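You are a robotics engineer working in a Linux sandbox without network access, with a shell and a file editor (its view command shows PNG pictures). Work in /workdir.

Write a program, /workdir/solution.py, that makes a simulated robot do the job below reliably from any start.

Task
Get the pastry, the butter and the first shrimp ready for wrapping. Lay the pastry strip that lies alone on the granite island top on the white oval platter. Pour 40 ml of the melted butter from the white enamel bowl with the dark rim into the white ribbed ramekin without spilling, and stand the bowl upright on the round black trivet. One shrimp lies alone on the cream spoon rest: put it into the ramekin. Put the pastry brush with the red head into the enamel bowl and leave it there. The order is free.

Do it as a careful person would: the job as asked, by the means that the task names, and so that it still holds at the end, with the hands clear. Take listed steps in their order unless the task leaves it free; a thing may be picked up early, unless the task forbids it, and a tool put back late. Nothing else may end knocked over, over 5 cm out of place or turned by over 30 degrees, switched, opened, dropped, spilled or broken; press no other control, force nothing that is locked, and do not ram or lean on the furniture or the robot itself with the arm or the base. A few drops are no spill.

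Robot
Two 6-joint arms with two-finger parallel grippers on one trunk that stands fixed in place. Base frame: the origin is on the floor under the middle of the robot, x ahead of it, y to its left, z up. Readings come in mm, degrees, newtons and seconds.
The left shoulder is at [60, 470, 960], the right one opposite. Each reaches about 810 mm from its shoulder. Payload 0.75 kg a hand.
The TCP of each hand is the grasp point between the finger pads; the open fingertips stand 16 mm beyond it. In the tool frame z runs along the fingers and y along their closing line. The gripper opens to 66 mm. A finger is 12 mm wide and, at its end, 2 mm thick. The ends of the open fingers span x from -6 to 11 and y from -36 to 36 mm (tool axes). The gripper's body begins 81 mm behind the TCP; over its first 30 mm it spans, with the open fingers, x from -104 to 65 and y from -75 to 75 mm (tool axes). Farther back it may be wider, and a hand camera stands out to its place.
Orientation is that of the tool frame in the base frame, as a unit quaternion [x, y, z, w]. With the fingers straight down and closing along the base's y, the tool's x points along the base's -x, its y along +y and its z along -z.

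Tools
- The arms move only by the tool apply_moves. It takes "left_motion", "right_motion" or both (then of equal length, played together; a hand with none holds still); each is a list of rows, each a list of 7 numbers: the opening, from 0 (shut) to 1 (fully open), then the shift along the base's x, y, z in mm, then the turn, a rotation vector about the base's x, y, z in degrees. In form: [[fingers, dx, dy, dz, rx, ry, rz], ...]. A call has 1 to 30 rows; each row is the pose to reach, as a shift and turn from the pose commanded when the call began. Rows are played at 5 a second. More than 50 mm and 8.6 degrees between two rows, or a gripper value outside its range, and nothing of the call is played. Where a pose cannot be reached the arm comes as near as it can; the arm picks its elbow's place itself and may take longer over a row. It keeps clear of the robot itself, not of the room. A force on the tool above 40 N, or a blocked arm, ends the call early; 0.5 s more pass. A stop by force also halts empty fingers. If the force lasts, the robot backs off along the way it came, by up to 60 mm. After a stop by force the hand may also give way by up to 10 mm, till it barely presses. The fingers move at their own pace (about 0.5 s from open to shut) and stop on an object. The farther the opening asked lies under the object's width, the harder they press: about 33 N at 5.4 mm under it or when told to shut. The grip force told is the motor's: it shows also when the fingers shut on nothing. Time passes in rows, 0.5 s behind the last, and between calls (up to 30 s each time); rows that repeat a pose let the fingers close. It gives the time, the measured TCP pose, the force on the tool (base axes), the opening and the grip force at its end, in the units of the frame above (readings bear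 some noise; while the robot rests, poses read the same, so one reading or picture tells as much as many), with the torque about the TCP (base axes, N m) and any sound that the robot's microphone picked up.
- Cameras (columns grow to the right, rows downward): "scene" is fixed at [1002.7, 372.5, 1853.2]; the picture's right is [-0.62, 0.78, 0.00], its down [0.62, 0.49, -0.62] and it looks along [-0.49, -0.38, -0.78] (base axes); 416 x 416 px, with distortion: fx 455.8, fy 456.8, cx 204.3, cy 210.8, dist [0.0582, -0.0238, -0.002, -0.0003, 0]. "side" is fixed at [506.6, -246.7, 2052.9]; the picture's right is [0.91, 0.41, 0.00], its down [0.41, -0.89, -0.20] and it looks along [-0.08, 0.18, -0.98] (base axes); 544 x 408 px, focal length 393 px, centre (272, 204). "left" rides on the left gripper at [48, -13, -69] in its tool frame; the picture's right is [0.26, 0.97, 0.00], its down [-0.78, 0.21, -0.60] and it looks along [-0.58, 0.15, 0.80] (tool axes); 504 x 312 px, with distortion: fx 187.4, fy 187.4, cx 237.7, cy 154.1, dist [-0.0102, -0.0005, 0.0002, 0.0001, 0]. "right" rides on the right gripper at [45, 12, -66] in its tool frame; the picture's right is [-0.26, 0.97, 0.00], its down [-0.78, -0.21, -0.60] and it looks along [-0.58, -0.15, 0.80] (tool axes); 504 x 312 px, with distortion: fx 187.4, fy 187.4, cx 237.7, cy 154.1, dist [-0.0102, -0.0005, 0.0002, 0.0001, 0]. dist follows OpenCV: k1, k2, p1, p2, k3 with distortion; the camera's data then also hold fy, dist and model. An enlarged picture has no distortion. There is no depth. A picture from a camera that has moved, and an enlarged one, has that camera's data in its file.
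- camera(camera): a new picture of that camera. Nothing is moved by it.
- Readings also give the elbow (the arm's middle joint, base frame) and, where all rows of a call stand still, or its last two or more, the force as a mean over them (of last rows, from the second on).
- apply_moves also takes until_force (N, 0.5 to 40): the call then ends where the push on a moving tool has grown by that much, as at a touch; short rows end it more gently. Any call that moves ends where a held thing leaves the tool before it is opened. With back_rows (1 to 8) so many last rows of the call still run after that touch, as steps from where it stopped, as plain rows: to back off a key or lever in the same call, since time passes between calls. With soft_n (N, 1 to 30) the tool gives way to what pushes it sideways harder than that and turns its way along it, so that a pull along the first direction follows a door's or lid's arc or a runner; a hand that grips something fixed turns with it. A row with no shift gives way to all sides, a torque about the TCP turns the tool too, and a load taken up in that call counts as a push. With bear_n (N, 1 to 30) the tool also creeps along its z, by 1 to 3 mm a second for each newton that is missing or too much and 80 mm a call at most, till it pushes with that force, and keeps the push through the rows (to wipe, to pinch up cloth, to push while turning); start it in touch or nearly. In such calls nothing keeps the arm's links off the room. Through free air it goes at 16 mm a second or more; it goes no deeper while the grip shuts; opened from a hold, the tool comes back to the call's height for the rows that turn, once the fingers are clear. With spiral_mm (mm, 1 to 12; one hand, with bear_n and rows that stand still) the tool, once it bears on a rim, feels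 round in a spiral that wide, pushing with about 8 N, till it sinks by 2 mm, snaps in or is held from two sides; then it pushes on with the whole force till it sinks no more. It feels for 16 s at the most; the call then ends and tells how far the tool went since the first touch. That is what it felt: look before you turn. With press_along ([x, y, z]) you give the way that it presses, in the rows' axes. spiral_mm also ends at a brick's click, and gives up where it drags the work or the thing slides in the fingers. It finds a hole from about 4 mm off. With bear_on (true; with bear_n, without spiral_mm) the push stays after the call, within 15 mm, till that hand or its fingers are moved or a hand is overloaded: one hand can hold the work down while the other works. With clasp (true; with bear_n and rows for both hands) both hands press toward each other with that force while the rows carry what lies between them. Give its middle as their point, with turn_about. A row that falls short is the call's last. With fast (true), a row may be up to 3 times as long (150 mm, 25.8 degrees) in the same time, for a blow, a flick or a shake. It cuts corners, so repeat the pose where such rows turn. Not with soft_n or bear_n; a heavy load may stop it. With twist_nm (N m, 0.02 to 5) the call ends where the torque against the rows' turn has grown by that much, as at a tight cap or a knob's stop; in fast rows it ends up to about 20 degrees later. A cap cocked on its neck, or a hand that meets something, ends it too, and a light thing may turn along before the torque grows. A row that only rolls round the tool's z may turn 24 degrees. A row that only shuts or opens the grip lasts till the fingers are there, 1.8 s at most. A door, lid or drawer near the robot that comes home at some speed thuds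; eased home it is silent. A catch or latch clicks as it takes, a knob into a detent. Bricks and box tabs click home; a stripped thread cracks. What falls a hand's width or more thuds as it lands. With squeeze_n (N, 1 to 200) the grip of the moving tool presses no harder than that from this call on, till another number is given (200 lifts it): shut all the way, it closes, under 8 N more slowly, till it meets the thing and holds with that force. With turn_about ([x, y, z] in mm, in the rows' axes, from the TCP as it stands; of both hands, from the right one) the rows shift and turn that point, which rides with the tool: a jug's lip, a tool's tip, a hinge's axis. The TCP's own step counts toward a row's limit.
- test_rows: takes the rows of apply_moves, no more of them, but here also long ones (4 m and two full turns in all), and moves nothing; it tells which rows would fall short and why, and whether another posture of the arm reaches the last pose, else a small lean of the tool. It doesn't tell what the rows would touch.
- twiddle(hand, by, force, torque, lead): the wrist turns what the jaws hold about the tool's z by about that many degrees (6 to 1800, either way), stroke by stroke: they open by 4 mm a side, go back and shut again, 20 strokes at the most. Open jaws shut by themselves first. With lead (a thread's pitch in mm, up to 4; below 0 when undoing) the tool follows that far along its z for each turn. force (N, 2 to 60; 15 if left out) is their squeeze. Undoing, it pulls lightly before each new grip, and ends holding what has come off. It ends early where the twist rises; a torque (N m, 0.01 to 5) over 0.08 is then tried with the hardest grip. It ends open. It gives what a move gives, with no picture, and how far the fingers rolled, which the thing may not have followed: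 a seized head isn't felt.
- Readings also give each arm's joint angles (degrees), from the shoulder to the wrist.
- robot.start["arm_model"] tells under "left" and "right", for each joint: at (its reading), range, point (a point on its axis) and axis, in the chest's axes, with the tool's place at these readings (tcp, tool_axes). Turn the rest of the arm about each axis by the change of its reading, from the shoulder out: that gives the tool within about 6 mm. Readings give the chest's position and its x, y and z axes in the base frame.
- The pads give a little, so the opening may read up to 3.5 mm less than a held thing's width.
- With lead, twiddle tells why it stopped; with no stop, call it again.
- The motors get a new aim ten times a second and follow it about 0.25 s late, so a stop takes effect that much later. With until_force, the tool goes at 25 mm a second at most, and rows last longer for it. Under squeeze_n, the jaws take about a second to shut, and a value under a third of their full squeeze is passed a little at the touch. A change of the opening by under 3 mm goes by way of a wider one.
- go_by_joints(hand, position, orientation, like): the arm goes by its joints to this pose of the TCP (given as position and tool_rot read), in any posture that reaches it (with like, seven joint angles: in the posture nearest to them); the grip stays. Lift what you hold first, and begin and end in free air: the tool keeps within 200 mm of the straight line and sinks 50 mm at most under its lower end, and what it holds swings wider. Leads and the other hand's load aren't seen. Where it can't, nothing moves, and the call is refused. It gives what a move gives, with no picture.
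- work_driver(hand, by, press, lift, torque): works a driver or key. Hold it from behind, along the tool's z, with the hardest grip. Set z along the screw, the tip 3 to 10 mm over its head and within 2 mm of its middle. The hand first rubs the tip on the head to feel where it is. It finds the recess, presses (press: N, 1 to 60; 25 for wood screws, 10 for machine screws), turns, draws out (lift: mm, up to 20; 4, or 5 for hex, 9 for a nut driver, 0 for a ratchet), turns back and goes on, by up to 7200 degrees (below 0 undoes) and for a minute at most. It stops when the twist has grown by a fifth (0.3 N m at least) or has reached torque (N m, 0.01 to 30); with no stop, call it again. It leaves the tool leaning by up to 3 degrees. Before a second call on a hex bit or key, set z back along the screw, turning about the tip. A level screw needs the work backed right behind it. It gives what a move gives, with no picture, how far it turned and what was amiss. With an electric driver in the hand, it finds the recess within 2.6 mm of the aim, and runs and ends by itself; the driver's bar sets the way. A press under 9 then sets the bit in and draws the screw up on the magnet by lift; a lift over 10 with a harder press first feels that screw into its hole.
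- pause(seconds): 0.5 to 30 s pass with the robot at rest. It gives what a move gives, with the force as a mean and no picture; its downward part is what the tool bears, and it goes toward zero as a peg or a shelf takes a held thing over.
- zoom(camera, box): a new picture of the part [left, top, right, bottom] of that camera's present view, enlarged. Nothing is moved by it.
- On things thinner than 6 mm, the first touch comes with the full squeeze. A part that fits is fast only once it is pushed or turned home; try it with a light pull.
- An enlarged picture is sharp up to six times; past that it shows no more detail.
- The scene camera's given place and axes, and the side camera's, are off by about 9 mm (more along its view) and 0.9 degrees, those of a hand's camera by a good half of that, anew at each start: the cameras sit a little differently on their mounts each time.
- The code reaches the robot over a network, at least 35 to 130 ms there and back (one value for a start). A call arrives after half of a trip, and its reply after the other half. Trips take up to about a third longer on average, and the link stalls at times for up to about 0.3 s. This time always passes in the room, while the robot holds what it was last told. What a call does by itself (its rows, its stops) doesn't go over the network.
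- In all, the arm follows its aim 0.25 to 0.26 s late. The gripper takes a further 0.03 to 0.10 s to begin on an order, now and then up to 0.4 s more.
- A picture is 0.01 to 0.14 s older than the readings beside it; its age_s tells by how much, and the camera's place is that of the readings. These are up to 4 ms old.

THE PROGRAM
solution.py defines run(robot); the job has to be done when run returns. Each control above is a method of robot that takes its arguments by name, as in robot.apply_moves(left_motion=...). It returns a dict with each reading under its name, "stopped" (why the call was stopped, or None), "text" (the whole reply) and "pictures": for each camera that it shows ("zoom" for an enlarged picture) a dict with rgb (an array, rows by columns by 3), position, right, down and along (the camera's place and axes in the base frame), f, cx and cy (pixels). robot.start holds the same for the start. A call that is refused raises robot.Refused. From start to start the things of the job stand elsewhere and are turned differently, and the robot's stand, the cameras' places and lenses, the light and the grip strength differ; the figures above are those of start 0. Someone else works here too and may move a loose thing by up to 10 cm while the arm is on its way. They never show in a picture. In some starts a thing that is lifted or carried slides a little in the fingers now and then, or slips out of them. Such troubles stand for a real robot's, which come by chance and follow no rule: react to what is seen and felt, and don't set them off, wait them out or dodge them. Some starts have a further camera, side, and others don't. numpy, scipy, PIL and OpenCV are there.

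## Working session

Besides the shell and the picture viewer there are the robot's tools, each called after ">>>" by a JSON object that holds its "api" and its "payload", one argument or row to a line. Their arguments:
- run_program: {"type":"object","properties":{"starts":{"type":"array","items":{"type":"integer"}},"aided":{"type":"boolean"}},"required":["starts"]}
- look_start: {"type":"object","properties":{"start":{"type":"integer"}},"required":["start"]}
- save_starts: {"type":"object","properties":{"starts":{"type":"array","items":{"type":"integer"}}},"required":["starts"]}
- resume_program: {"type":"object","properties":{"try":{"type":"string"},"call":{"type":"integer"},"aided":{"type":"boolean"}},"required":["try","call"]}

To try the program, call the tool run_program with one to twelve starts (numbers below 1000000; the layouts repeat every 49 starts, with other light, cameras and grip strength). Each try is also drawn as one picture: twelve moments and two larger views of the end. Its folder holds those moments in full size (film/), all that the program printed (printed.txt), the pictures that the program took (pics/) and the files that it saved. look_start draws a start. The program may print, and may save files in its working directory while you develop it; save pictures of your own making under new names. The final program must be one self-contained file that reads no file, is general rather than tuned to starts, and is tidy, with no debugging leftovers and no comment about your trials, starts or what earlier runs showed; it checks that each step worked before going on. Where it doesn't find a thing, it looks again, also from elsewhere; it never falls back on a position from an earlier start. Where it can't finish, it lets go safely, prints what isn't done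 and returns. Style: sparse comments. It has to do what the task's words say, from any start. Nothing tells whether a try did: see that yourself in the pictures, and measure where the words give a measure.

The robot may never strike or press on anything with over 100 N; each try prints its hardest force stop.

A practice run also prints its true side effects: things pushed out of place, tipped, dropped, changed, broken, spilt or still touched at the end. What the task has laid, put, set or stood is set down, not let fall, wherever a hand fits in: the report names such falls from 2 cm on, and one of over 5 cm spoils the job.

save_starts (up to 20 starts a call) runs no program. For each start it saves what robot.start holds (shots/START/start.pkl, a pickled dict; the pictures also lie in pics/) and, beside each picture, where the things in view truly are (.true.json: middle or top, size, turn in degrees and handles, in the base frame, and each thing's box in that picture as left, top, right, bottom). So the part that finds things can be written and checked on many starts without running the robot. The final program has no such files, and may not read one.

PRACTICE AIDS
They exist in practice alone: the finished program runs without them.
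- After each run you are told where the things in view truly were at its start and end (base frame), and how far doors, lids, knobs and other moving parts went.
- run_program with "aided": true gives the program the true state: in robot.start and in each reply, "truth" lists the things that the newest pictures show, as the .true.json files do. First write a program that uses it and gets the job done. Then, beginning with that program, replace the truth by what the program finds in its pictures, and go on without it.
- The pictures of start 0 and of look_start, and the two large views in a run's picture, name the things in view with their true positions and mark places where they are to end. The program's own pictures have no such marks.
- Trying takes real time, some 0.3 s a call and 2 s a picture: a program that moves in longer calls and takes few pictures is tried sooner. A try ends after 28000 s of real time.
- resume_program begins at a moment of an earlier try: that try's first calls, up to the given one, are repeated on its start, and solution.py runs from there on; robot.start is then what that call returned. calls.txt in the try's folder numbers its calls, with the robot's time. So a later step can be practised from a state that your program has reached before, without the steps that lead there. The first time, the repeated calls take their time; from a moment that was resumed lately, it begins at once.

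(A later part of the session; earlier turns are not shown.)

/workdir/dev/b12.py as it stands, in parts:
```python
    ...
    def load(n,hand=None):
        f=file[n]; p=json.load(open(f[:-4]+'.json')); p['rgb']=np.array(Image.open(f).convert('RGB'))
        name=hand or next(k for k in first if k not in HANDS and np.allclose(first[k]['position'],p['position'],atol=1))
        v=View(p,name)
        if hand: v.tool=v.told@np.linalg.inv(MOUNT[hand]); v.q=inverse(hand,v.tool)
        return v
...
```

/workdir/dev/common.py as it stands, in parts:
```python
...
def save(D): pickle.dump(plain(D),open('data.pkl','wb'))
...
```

View /tmp/a.png

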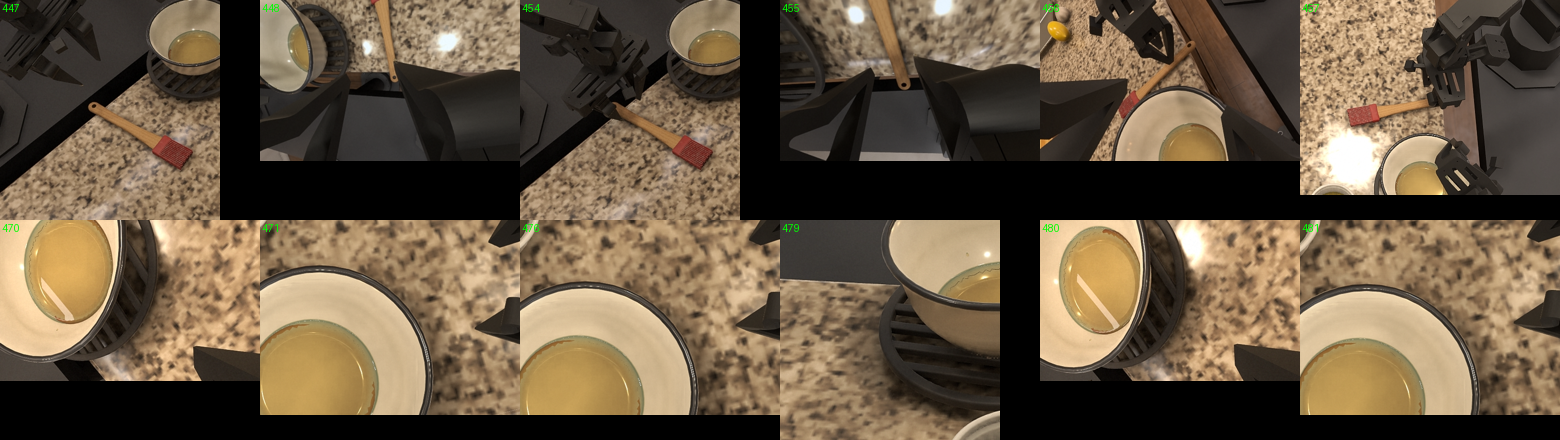

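>>> {"api": "run_program", "payload": {
  "starts": [2012,2013,2014,2015,2018,2023,2029,2033,2034,2039,2042,2044]
}}

```text
start 2012: the program ran to its end; ended at 718 s after 621 calls; force stops 0; side effects: none; picture: runs/040_start2012/film.png
truly, at the start (base frame, mm): kataifi pastry strip middle [528.0, 51.0, 919.0]; serving platter middle [560.0, 200.0, 928.0], turned -90.0 degrees; white enamel bowl middle [540.0, -200.0, 953.0], turned -90.0 degrees; ramekin middle [550.0, -50.0, 937.0], turned -90.0 degrees; trivet middle [381.0, -108.0, 923.0], turned -180.0 degrees; peeled shrimp middle [634.0, -17.0, 932.0]; pastry brush middle [577.0, -420.0, 920.0], turned -125.0 degrees
truly, at the end (base frame, mm): kataifi pastry strip middle [565.0, 195.0, 926.0]; serving platter middle [560.0, 200.0, 928.0], turned -90.0 degrees; white enamel bowl middle [390.0, -104.0, 971.0], turned -104.0 degrees; ramekin middle [555.0, -49.0, 937.0], turned -91.0 degrees; trivet middle [381.0, -108.0, 923.0], turned -180.0 degrees; peeled shrimp middle [562.0, -48.0, 930.0]; pastry brush middle [406.0, -52.0, 1000.0], turned -93.0 degrees; lemon middle [690.0, -710.0, 942.0], turned -60.0 degrees

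start 2013: the program ran to its end; ended at 729 s after 594 calls; force stops 0; side effects: spilled 25 ml or g; something was spilt; picture: runs/040_start2013/film.png
truly, at the start (base frame, mm): kataifi pastry strip middle [478.0, 1.0, 919.0]; serving platter middle [510.0, 150.0, 928.0], turned -90.0 degrees; white enamel bowl middle [490.0, -250.0, 953.0], turned -90.0 degrees; ramekin middle [500.0, -100.0, 937.0], turned -90.0 degrees; trivet middle [335.0, -256.0, 923.0], turned 77.0 degrees; peeled shrimp middle [584.0, -67.0, 932.0]; pastry brush middle [402.0, -455.0, 920.0], turned -175.0 degrees
truly, at the end (base frame, mm): kataifi pastry strip middle [527.0, 148.0, 927.0]; serving platter middle [510.0, 150.0, 928.0], turned -90.0 degrees; white enamel bowl middle [337.0, -253.0, 971.0], turned -54.0 degrees; ramekin middle [489.0, -125.0, 937.0], turned -93.0 degrees; trivet middle [335.0, -256.0, 923.0], turned 77.0 degrees; peeled shrimp middle [493.0, -114.0, 930.0]; pastry brush middle [318.0, -195.0, 1004.0], turned -69.0 degrees; lemon middle [640.0, -760.0, 942.0], turned -60.0 degrees

start 2014: the program ran to its end; ended at 595 s after 475 calls; force stops 0; side effects: none; picture: runs/040_start2014/film.png
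truly, at the start (base frame, mm): kataifi pastry strip middle [528.0, 101.0, 919.0]; serving platter middle [560.0, 250.0, 928.0], turned -90.0 degrees; white enamel bowl middle [540.0, -150.0, 953.0], turned -90.0 degrees; ramekin middle [550.0, 0.0, 937.0], turned -90.0 degrees; trivet middle [380.0, -6.0, 923.0], turned 174.0 degrees; peeled shrimp middle [634.0, 33.0, 932.0]; pastry brush middle [639.0, -382.0, 920.0], turned 97.0 degrees
truly, at the end (base frame, mm): kataifi pastry strip middle [564.0, 248.0, 926.0]; serving platter middle [560.0, 250.0, 928.0], turned -90.0 degrees; white enamel bowl middle [380.0, -5.0, 971.0], turned -94.0 degrees; ramekin middle [550.0, 1.0, 937.0], turned -89.0 degrees; trivet middle [380.0, -6.0, 923.0], turned 174.0 degrees; peeled shrimp middle [554.0, -1.0, 932.0]; pastry brush middle [385.0, 53.0, 1002.0], turned -92.0 degrees; lemon middle [690.0, -660.0, 942.0], turned -60.0 degrees

start 2015: the program ran to its end; ended at 727 s after 594 calls; force stops 0; side effects: none; picture: runs/040_start2015/film.png
truly, at the start (base frame, mm): kataifi pastry strip middle [578.0, 51.0, 919.0]; serving platter middle [610.0, 200.0, 928.0], turned -90.0 degrees; white enamel bowl middle [590.0, -200.0, 953.0], turned -90.0 degrees; ramekin middle [600.0, -50.0, 937.0], turned -90.0 degrees; trivet middle [425.0, -122.0, 923.0], turned -90.0 degrees; peeled shrimp middle [684.0, -17.0, 932.0]; pastry brush middle [599.0, -441.0, 920.0], turned -156.0 degrees
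truly, at the end (base frame, mm): kataifi pastry strip middle [602.0, 204.0, 926.0]; serving platter middle [610.0, 200.0, 928.0], turned -90.0 degrees; white enamel bowl middle [428.0, -126.0, 971.0], turned -97.0 degrees; ramekin middle [600.0, -49.0, 937.0], turned -90.0 degrees; trivet middle [425.0, -122.0, 923.0], turned -90.0 degrees; peeled shrimp middle [614.0, -50.0, 930.0]; pastry brush middle [459.0, -71.0, 1005.0], turned -121.0 degrees

start 2018: the program ran to its end; ended at 571 s after 492 calls; force stops 0; side effects: none; picture: runs/040_start2018/film.png
truly, at the start (base frame, mm): kataifi pastry strip middle [478.0, 101.0, 919.0]; serving platter middle [510.0, 250.0, 928.0], turned -90.0 degrees; white enamel bowl middle [490.0, -150.0, 953.0], turned -90.0 degrees; ramekin middle [500.0, 0.0, 937.0], turned -90.0 degrees; trivet middle [328.0, -110.0, 923.0], turned -87.0 degrees; peeled shrimp middle [584.0, 33.0, 932.0]; pastry brush middle [512.0, -385.0, 920.0], turned 141.0 degrees; cream spoon rest middle [624.0, 32.0, 941.0], turned -90.0 degrees
truly, at the end (base frame, mm): kataifi pastry strip middle [508.0, 258.0, 927.0]; serving platter middle [510.0, 250.0, 928.0], turned -90.0 degrees; white enamel bowl middle [315.0, -51.0, 971.0], turned -127.0 degrees; ramekin middle [500.0, 0.0, 937.0], turned -89.0 degrees; trivet middle [328.0, -110.0, 923.0], turned -87.0 degrees; peeled shrimp middle [508.0, -3.0, 932.0]; pastry brush middle [262.0, -53.0, 999.0], turned 0.0 degrees; lemon middle [640.0, -660.0, 942.0], turned -60.0 degrees; garlic bulb middle [630.0, -760.0, 940.0], turned -90.0 degrees

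start 2023: the program ran to its end; ended at 588 s after 533 calls; force stops 0; side effects: none; picture: runs/040_start2023/film.png
truly, at the start (base frame, mm): kataifi pastry strip middle [528.0, 1.0, 919.0]; serving platter middle [560.0, 150.0, 928.0], turned -90.0 degrees; white enamel bowl middle [633.0, -257.0, 953.0], turned -179.0 degrees; ramekin middle [550.0, -100.0, 937.0], turned -90.0 degrees; trivet middle [375.0, -172.0, 923.0], turned -90.0 degrees; peeled shrimp middle [634.0, -67.0, 932.0]; pastry brush middle [520.0, -506.0, 920.0], turned 44.0 degrees
truly, at the end (base frame, mm): kataifi pastry strip middle [563.0, 148.0, 926.0]; serving platter middle [560.0, 150.0, 928.0], turned -90.0 degrees; white enamel bowl middle [374.0, -174.0, 971.0], turned 172.0 degrees; ramekin middle [538.0, -131.0, 937.0], turned -95.0 degrees; trivet middle [375.0, -172.0, 923.0], turned -90.0 degrees; peeled shrimp middle [544.0, -123.0, 930.0]; pastry brush middle [376.0, -118.0, 1001.0], turned -89.0 degrees

start 2029: the program ran to its end; ended at 938 s after 800 calls; force stops 1, the hardest at 40 N; side effects: none; picture: runs/040_start2029/film.png
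truly, at the start (base frame, mm): kataifi pastry strip middle [578.0, 101.0, 919.0]; serving platter middle [610.0, 250.0, 928.0], turned -90.0 degrees; white enamel bowl middle [623.0, -143.0, 953.0], turned 175.0 degrees; ramekin middle [600.0, 0.0, 937.0], turned -90.0 degrees; trivet middle [429.0, -102.0, 923.0], turned 89.0 degrees; peeled shrimp middle [684.0, 33.0, 932.0]; pastry brush middle [479.0, -301.0, 920.0], turned 18.0 degrees
truly, at the end (base frame, mm): kataifi pastry strip middle [620.0, 260.0, 927.0]; serving platter middle [610.0, 250.0, 928.0], turned -90.0 degrees; white enamel bowl middle [434.0, -99.0, 971.0], turned 162.0 degrees; ramekin middle [602.0, 2.0, 937.0], turned -97.0 degrees; trivet middle [429.0, -102.0, 923.0], turned 89.0 degrees; peeled shrimp middle [684.0, 33.0, 932.0]; pastry brush middle [450.0, -43.0, 1002.0], turned -99.0 degrees
Not done: put the shrimp into the ramekin (there is no room or reach to take the shrimp).

start 2033: the program ran to its end; ended at 1076 s after 1094 calls; force stops 0; side effects: butter bowl tipped; spilled 46 ml or g; butter bowl is still touched; something was spilt; picture: runs/040_start2033/film.png
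truly, at the start (base frame, mm): kataifi pastry strip middle [428.0, 51.0, 919.0]; serving platter middle [460.0, 200.0, 928.0], turned -90.0 degrees; white enamel bowl middle [527.0, -209.0, 953.0], turned 96.0 degrees; ramekin middle [450.0, -50.0, 937.0], turned -90.0 degrees; trivet middle [295.0, -159.0, 923.0], turned -25.0 degrees; peeled shrimp middle [534.0, -17.0, 932.0]; pastry brush middle [494.0, -457.0, 920.0], turned -68.0 degrees; cream spoon rest middle [574.0, -18.0, 941.0], turned -90.0 degrees
truly, at the end (base frame, mm): kataifi pastry strip middle [457.0, 209.0, 927.0]; serving platter middle [468.0, 195.0, 928.0], turned -91.0 degrees; white enamel bowl middle [166.0, -115.0, 892.0], turned 109.0 degrees; ramekin middle [439.0, -82.0, 937.0], turned -86.0 degrees; trivet middle [296.0, -159.0, 923.0], turned -26.0 degrees; peeled shrimp middle [446.0, -72.0, 930.0]; pastry brush middle [497.0, -455.0, 920.0], turned -67.0 degrees; lemon middle [590.0, -710.0, 942.0], turned -60.0 degrees; garlic bulb middle [580.0, -810.0, 940.0], turned -90.0 degrees
Not done: put the brush into the bowl (the bowl cannot be found).

start 2034: the program ran to its end; ended at 661 s after 578 calls; force stops 0; side effects: none; picture: runs/040_start2034/film.png
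truly, at the start (base frame, mm): kataifi pastry strip middle [578.0, 51.0, 919.0]; serving platter middle [610.0, 200.0, 928.0], turned -90.0 degrees; white enamel bowl middle [638.0, -202.0, 953.0], turned 1.0 degrees; ramekin middle [600.0, -50.0, 937.0], turned -90.0 degrees; trivet middle [440.0, -277.0, 923.0], turned -77.0 degrees; peeled shrimp middle [684.0, -17.0, 932.0]; pastry brush middle [660.0, -344.0, 920.0], turned 0.0 degrees
truly, at the end (base frame, mm): kataifi pastry strip middle [594.0, 200.0, 926.0]; serving platter middle [610.0, 200.0, 928.0], turned -90.0 degrees; white enamel bowl middle [442.0, -275.0, 971.0], turned 6.0 degrees; ramekin middle [601.0, -55.0, 937.0], turned -84.0 degrees; trivet middle [440.0, -277.0, 923.0], turned -77.0 degrees; peeled shrimp middle [610.0, -53.0, 930.0]; pastry brush middle [457.0, -217.0, 1003.0], turned -100.0 degrees

start 2039: the program ran to its end; ended at 1209 s after 1249 calls; force stops 0; side effects: none; picture: runs/040_start2039/film.png
truly, at the start (base frame, mm): kataifi pastry strip middle [478.0, 1.0, 919.0]; serving platter middle [510.0, 150.0, 928.0], turned -90.0 degrees; white enamel bowl middle [552.0, -304.0, 953.0], turned -111.0 degrees; ramekin middle [500.0, -100.0, 937.0], turned -90.0 degrees; trivet middle [334.0, -143.0, 923.0], turned -6.0 degrees; peeled shrimp middle [584.0, -67.0, 932.0]; pastry brush middle [472.0, -522.0, 920.0], turned 138.0 degrees; cream spoon rest middle [624.0, -68.0, 941.0], turned -90.0 degrees
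truly, at the end (base frame, mm): kataifi pastry strip middle [517.0, 151.0, 926.0]; serving platter middle [510.0, 150.0, 928.0], turned -90.0 degrees; white enamel bowl middle [549.0, -309.0, 953.0], turned -109.0 degrees; ramekin middle [491.0, -122.0, 937.0], turned -92.0 degrees; trivet middle [334.0, -143.0, 923.0], turned -6.0 degrees; peeled shrimp middle [497.0, -114.0, 930.0]; pastry brush middle [529.0, -256.0, 984.0], turned -69.0 degrees; lemon middle [640.0, -760.0, 942.0], turned -60.0 degrees
Not done: stand the bowl on the trivet (the trivet cannot be found).

start 2042: the program ran to its end; ended at 656 s after 594 calls; force stops 0; side effects: none; picture: runs/040_start2042/film.png
truly, at the start (base frame, mm): kataifi pastry strip middle [578.0, 51.0, 919.0]; serving platter middle [610.0, 200.0, 928.0], turned -90.0 degrees; white enamel bowl middle [649.0, -233.0, 953.0], turned 53.0 degrees; ramekin middle [600.0, -50.0, 937.0], turned -90.0 degrees; trivet middle [434.0, -114.0, 923.0], turned -176.0 degrees; peeled shrimp middle [684.0, -17.0, 932.0]; pastry brush middle [507.0, -444.0, 920.0], turned 27.0 degrees
truly, at the end (base frame, mm): kataifi pastry strip middle [605.0, 204.0, 926.0]; serving platter middle [610.0, 200.0, 928.0], turned -90.0 degrees; white enamel bowl middle [435.0, -112.0, 971.0], turned 63.0 degrees; ramekin middle [603.0, -49.0, 937.0], turned -89.0 degrees; trivet middle [434.0, -114.0, 923.0], turned -176.0 degrees; peeled shrimp middle [613.0, -47.0, 930.0]; pastry brush middle [437.0, -56.0, 1001.0], turned -91.0 degrees

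start 2044: the program ran to its end; ended at 795 s after 649 calls; force stops 3, the hardest at 40 N; side effects: none; picture: runs/040_start2044/film.png
truly, at the start (base frame, mm): kataifi pastry strip middle [578.0, 51.0, 919.0]; serving platter middle [610.0, 200.0, 928.0], turned -90.0 degrees; white enamel bowl middle [590.0, -200.0, 953.0], turned -90.0 degrees; ramekin middle [600.0, -50.0, 937.0], turned -90.0 degrees; trivet middle [425.0, -122.0, 923.0], turned -90.0 degrees; peeled shrimp middle [684.0, -17.0, 932.0]; pastry brush middle [558.0, -349.0, 920.0], turned 0.0 degrees
truly, at the end (base frame, mm): kataifi pastry strip middle [607.0, 205.0, 926.0]; serving platter middle [610.0, 200.0, 928.0], turned -90.0 degrees; white enamel bowl middle [427.0, -120.0, 971.0], turned -91.0 degrees; ramekin middle [605.0, -50.0, 937.0], turned -93.0 degrees; trivet middle [425.0, -122.0, 923.0], turned -90.0 degrees; peeled shrimp middle [614.0, -51.0, 930.0]; pastry brush middle [436.0, -67.0, 1000.0], turned -101.0 degrees
```

```bash
cd /workdir; for s in 2013 2018 2033 2039 2029; do d=runs/040_start$s; echo -n "$s: "; grep go_by $d/calls.txt | awk '{printf "%s(%ss) ", $1, $2}'; echo; done; python3 - <<'E'
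from PIL import Image, ImageDraw
import glob,os
W=Image.new('RGB',(6*300,4*250))
for j,s in enumerate((2013,2018,2033,2039)):
    fs=sorted(glob.glob(f'/workdir/runs/040_start{s}/film/*.png'))
    for i,f in enumerate([fs[k] for k in (5,6,7,8,9,11)]):
        c=Image.open(f).convert('RGB').crop((150,100,480,375)).resize((300,250)); ImageDraw.Draw(c).text((3,3),f'{s} '+os.path.basename(f),fill=(0,255,0)); W.paste(c,(i*300,j*250))
W.save('/tmp/a.png')
E
```

```text
2013: 1(1.2s) 2(3.3s) 487(607.7s) 488(608.5s) 493(619.6s) 495(622.9s) 
2018: 1(1.1s) 2(3.5s) 441(515.8s) 
2033: 1(1.1s) 2(3.3s) 181(222.7s) 604(721.4s) 744(817.1s) 822(870.3s) 900(924.7s) 978(979.1s) 1056(1032.9s) 
2039: 1(1.2s) 2(3.3s) 339(356.3s) 435(434.9s) 533(523.6s) 636(615.3s) 737(697.5s) 838(779.1s) 998(965.3s) 
2029: 1(1.2s) 2(3.6s) 95(124.1s) 96(124.9s) 186(252.5s) 187(253.4s) 449(561.0s) 452(569.5s) 491(601.2s) 493(607.1s) 532(639.1s) 534(645.0s) 573(677.8s) 575(683.7s) 614(716.0s) 616(722.0s) 655(754.5s) 657(760.4s) 
```

View /tmp/a.png

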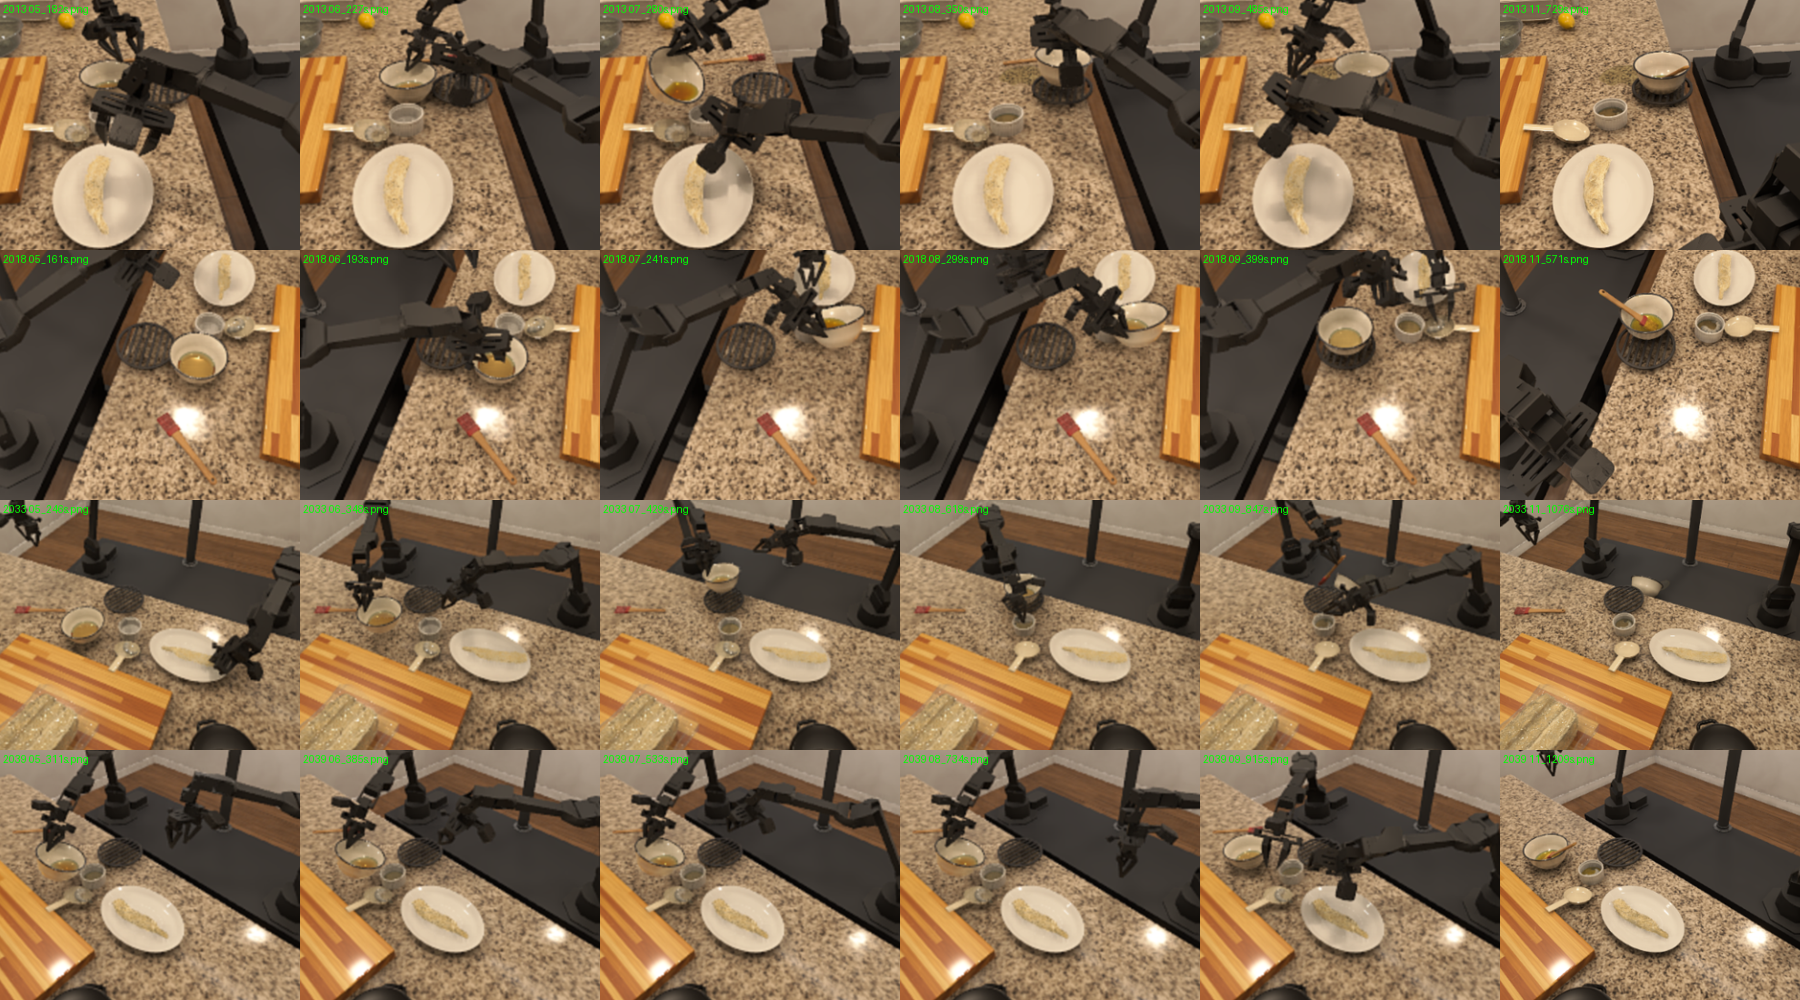

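```bash
cd /workdir; cat > dev/b13.py <<'E'
from PIL import Image, ImageDraw
import glob,os,sys,json
import numpy as np
rows=[]
for a in sys.argv[1:]:
    s,lo,hi,*k=a.split(':'); lo,hi=int(lo),int(hi); d=f'/workdir/runs/{s}'
    L=[l.split() for l in open(d+'/calls.txt') if l[0].isdigit()]; calls=[l[-1] for l in L]
    files=sorted((f for f in glob.glob(d+'/pics/*.png') if not os.path.basename(f).startswith('000_')),key=lambda f:(int(os.path.basename(f).split('_')[0]),f))
    file=dict(zip([n+1 for n,c in enumerate(calls) if c in('camera','zoom')],files))
    first={os.path.basename(f)[4:-5]:json.load(open(f))['position'] for f in glob.glob(d+'/pics/000_*.json')}
    for n in file:
        if lo<=n<=hi:
            p=json.load(open(file[n][:-4]+'.json'))['position']; cam=next((c for c in ('scene','side') if np.allclose(first[c],p,atol=1)),'hand')
            if not k or cam in k[0].split(','): rows.append((file[n],f"{s[-4:]} {n} {L[n-1][1]}s {cam} {np.round(p).astype(int) if cam=='hand' else ''}"))
C=7; S=250; W=Image.new('RGB',(C*S,-(-len(rows)//C)*S))
for i,(f,l) in enumerate(rows):
    im=Image.open(f).convert('RGB'); im.thumbnail((S,S)); W.paste(im,(i%C*S,i//C*S)); ImageDraw.Draw(W).text((i%C*S+2,i//C*S+2),l,fill=(0,255,0))
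W.save('/tmp/a.png'); print(len(rows))
E
python3 dev/b13.py 040_start2018:405:440:side,scene 040_start2033:505:603:side; cp /tmp/a.png /tmp/b.png; python3 dev/b13.py 040_start2013:262:320:side,scene; grep -n pause runs/040_start2013/calls.txt | tail -1;  grep -n pause runs/040_start2039/calls.txt | tail -1
```

```text
18
18
260:260 309.1 s pause
250:250 279.6 s pause
```

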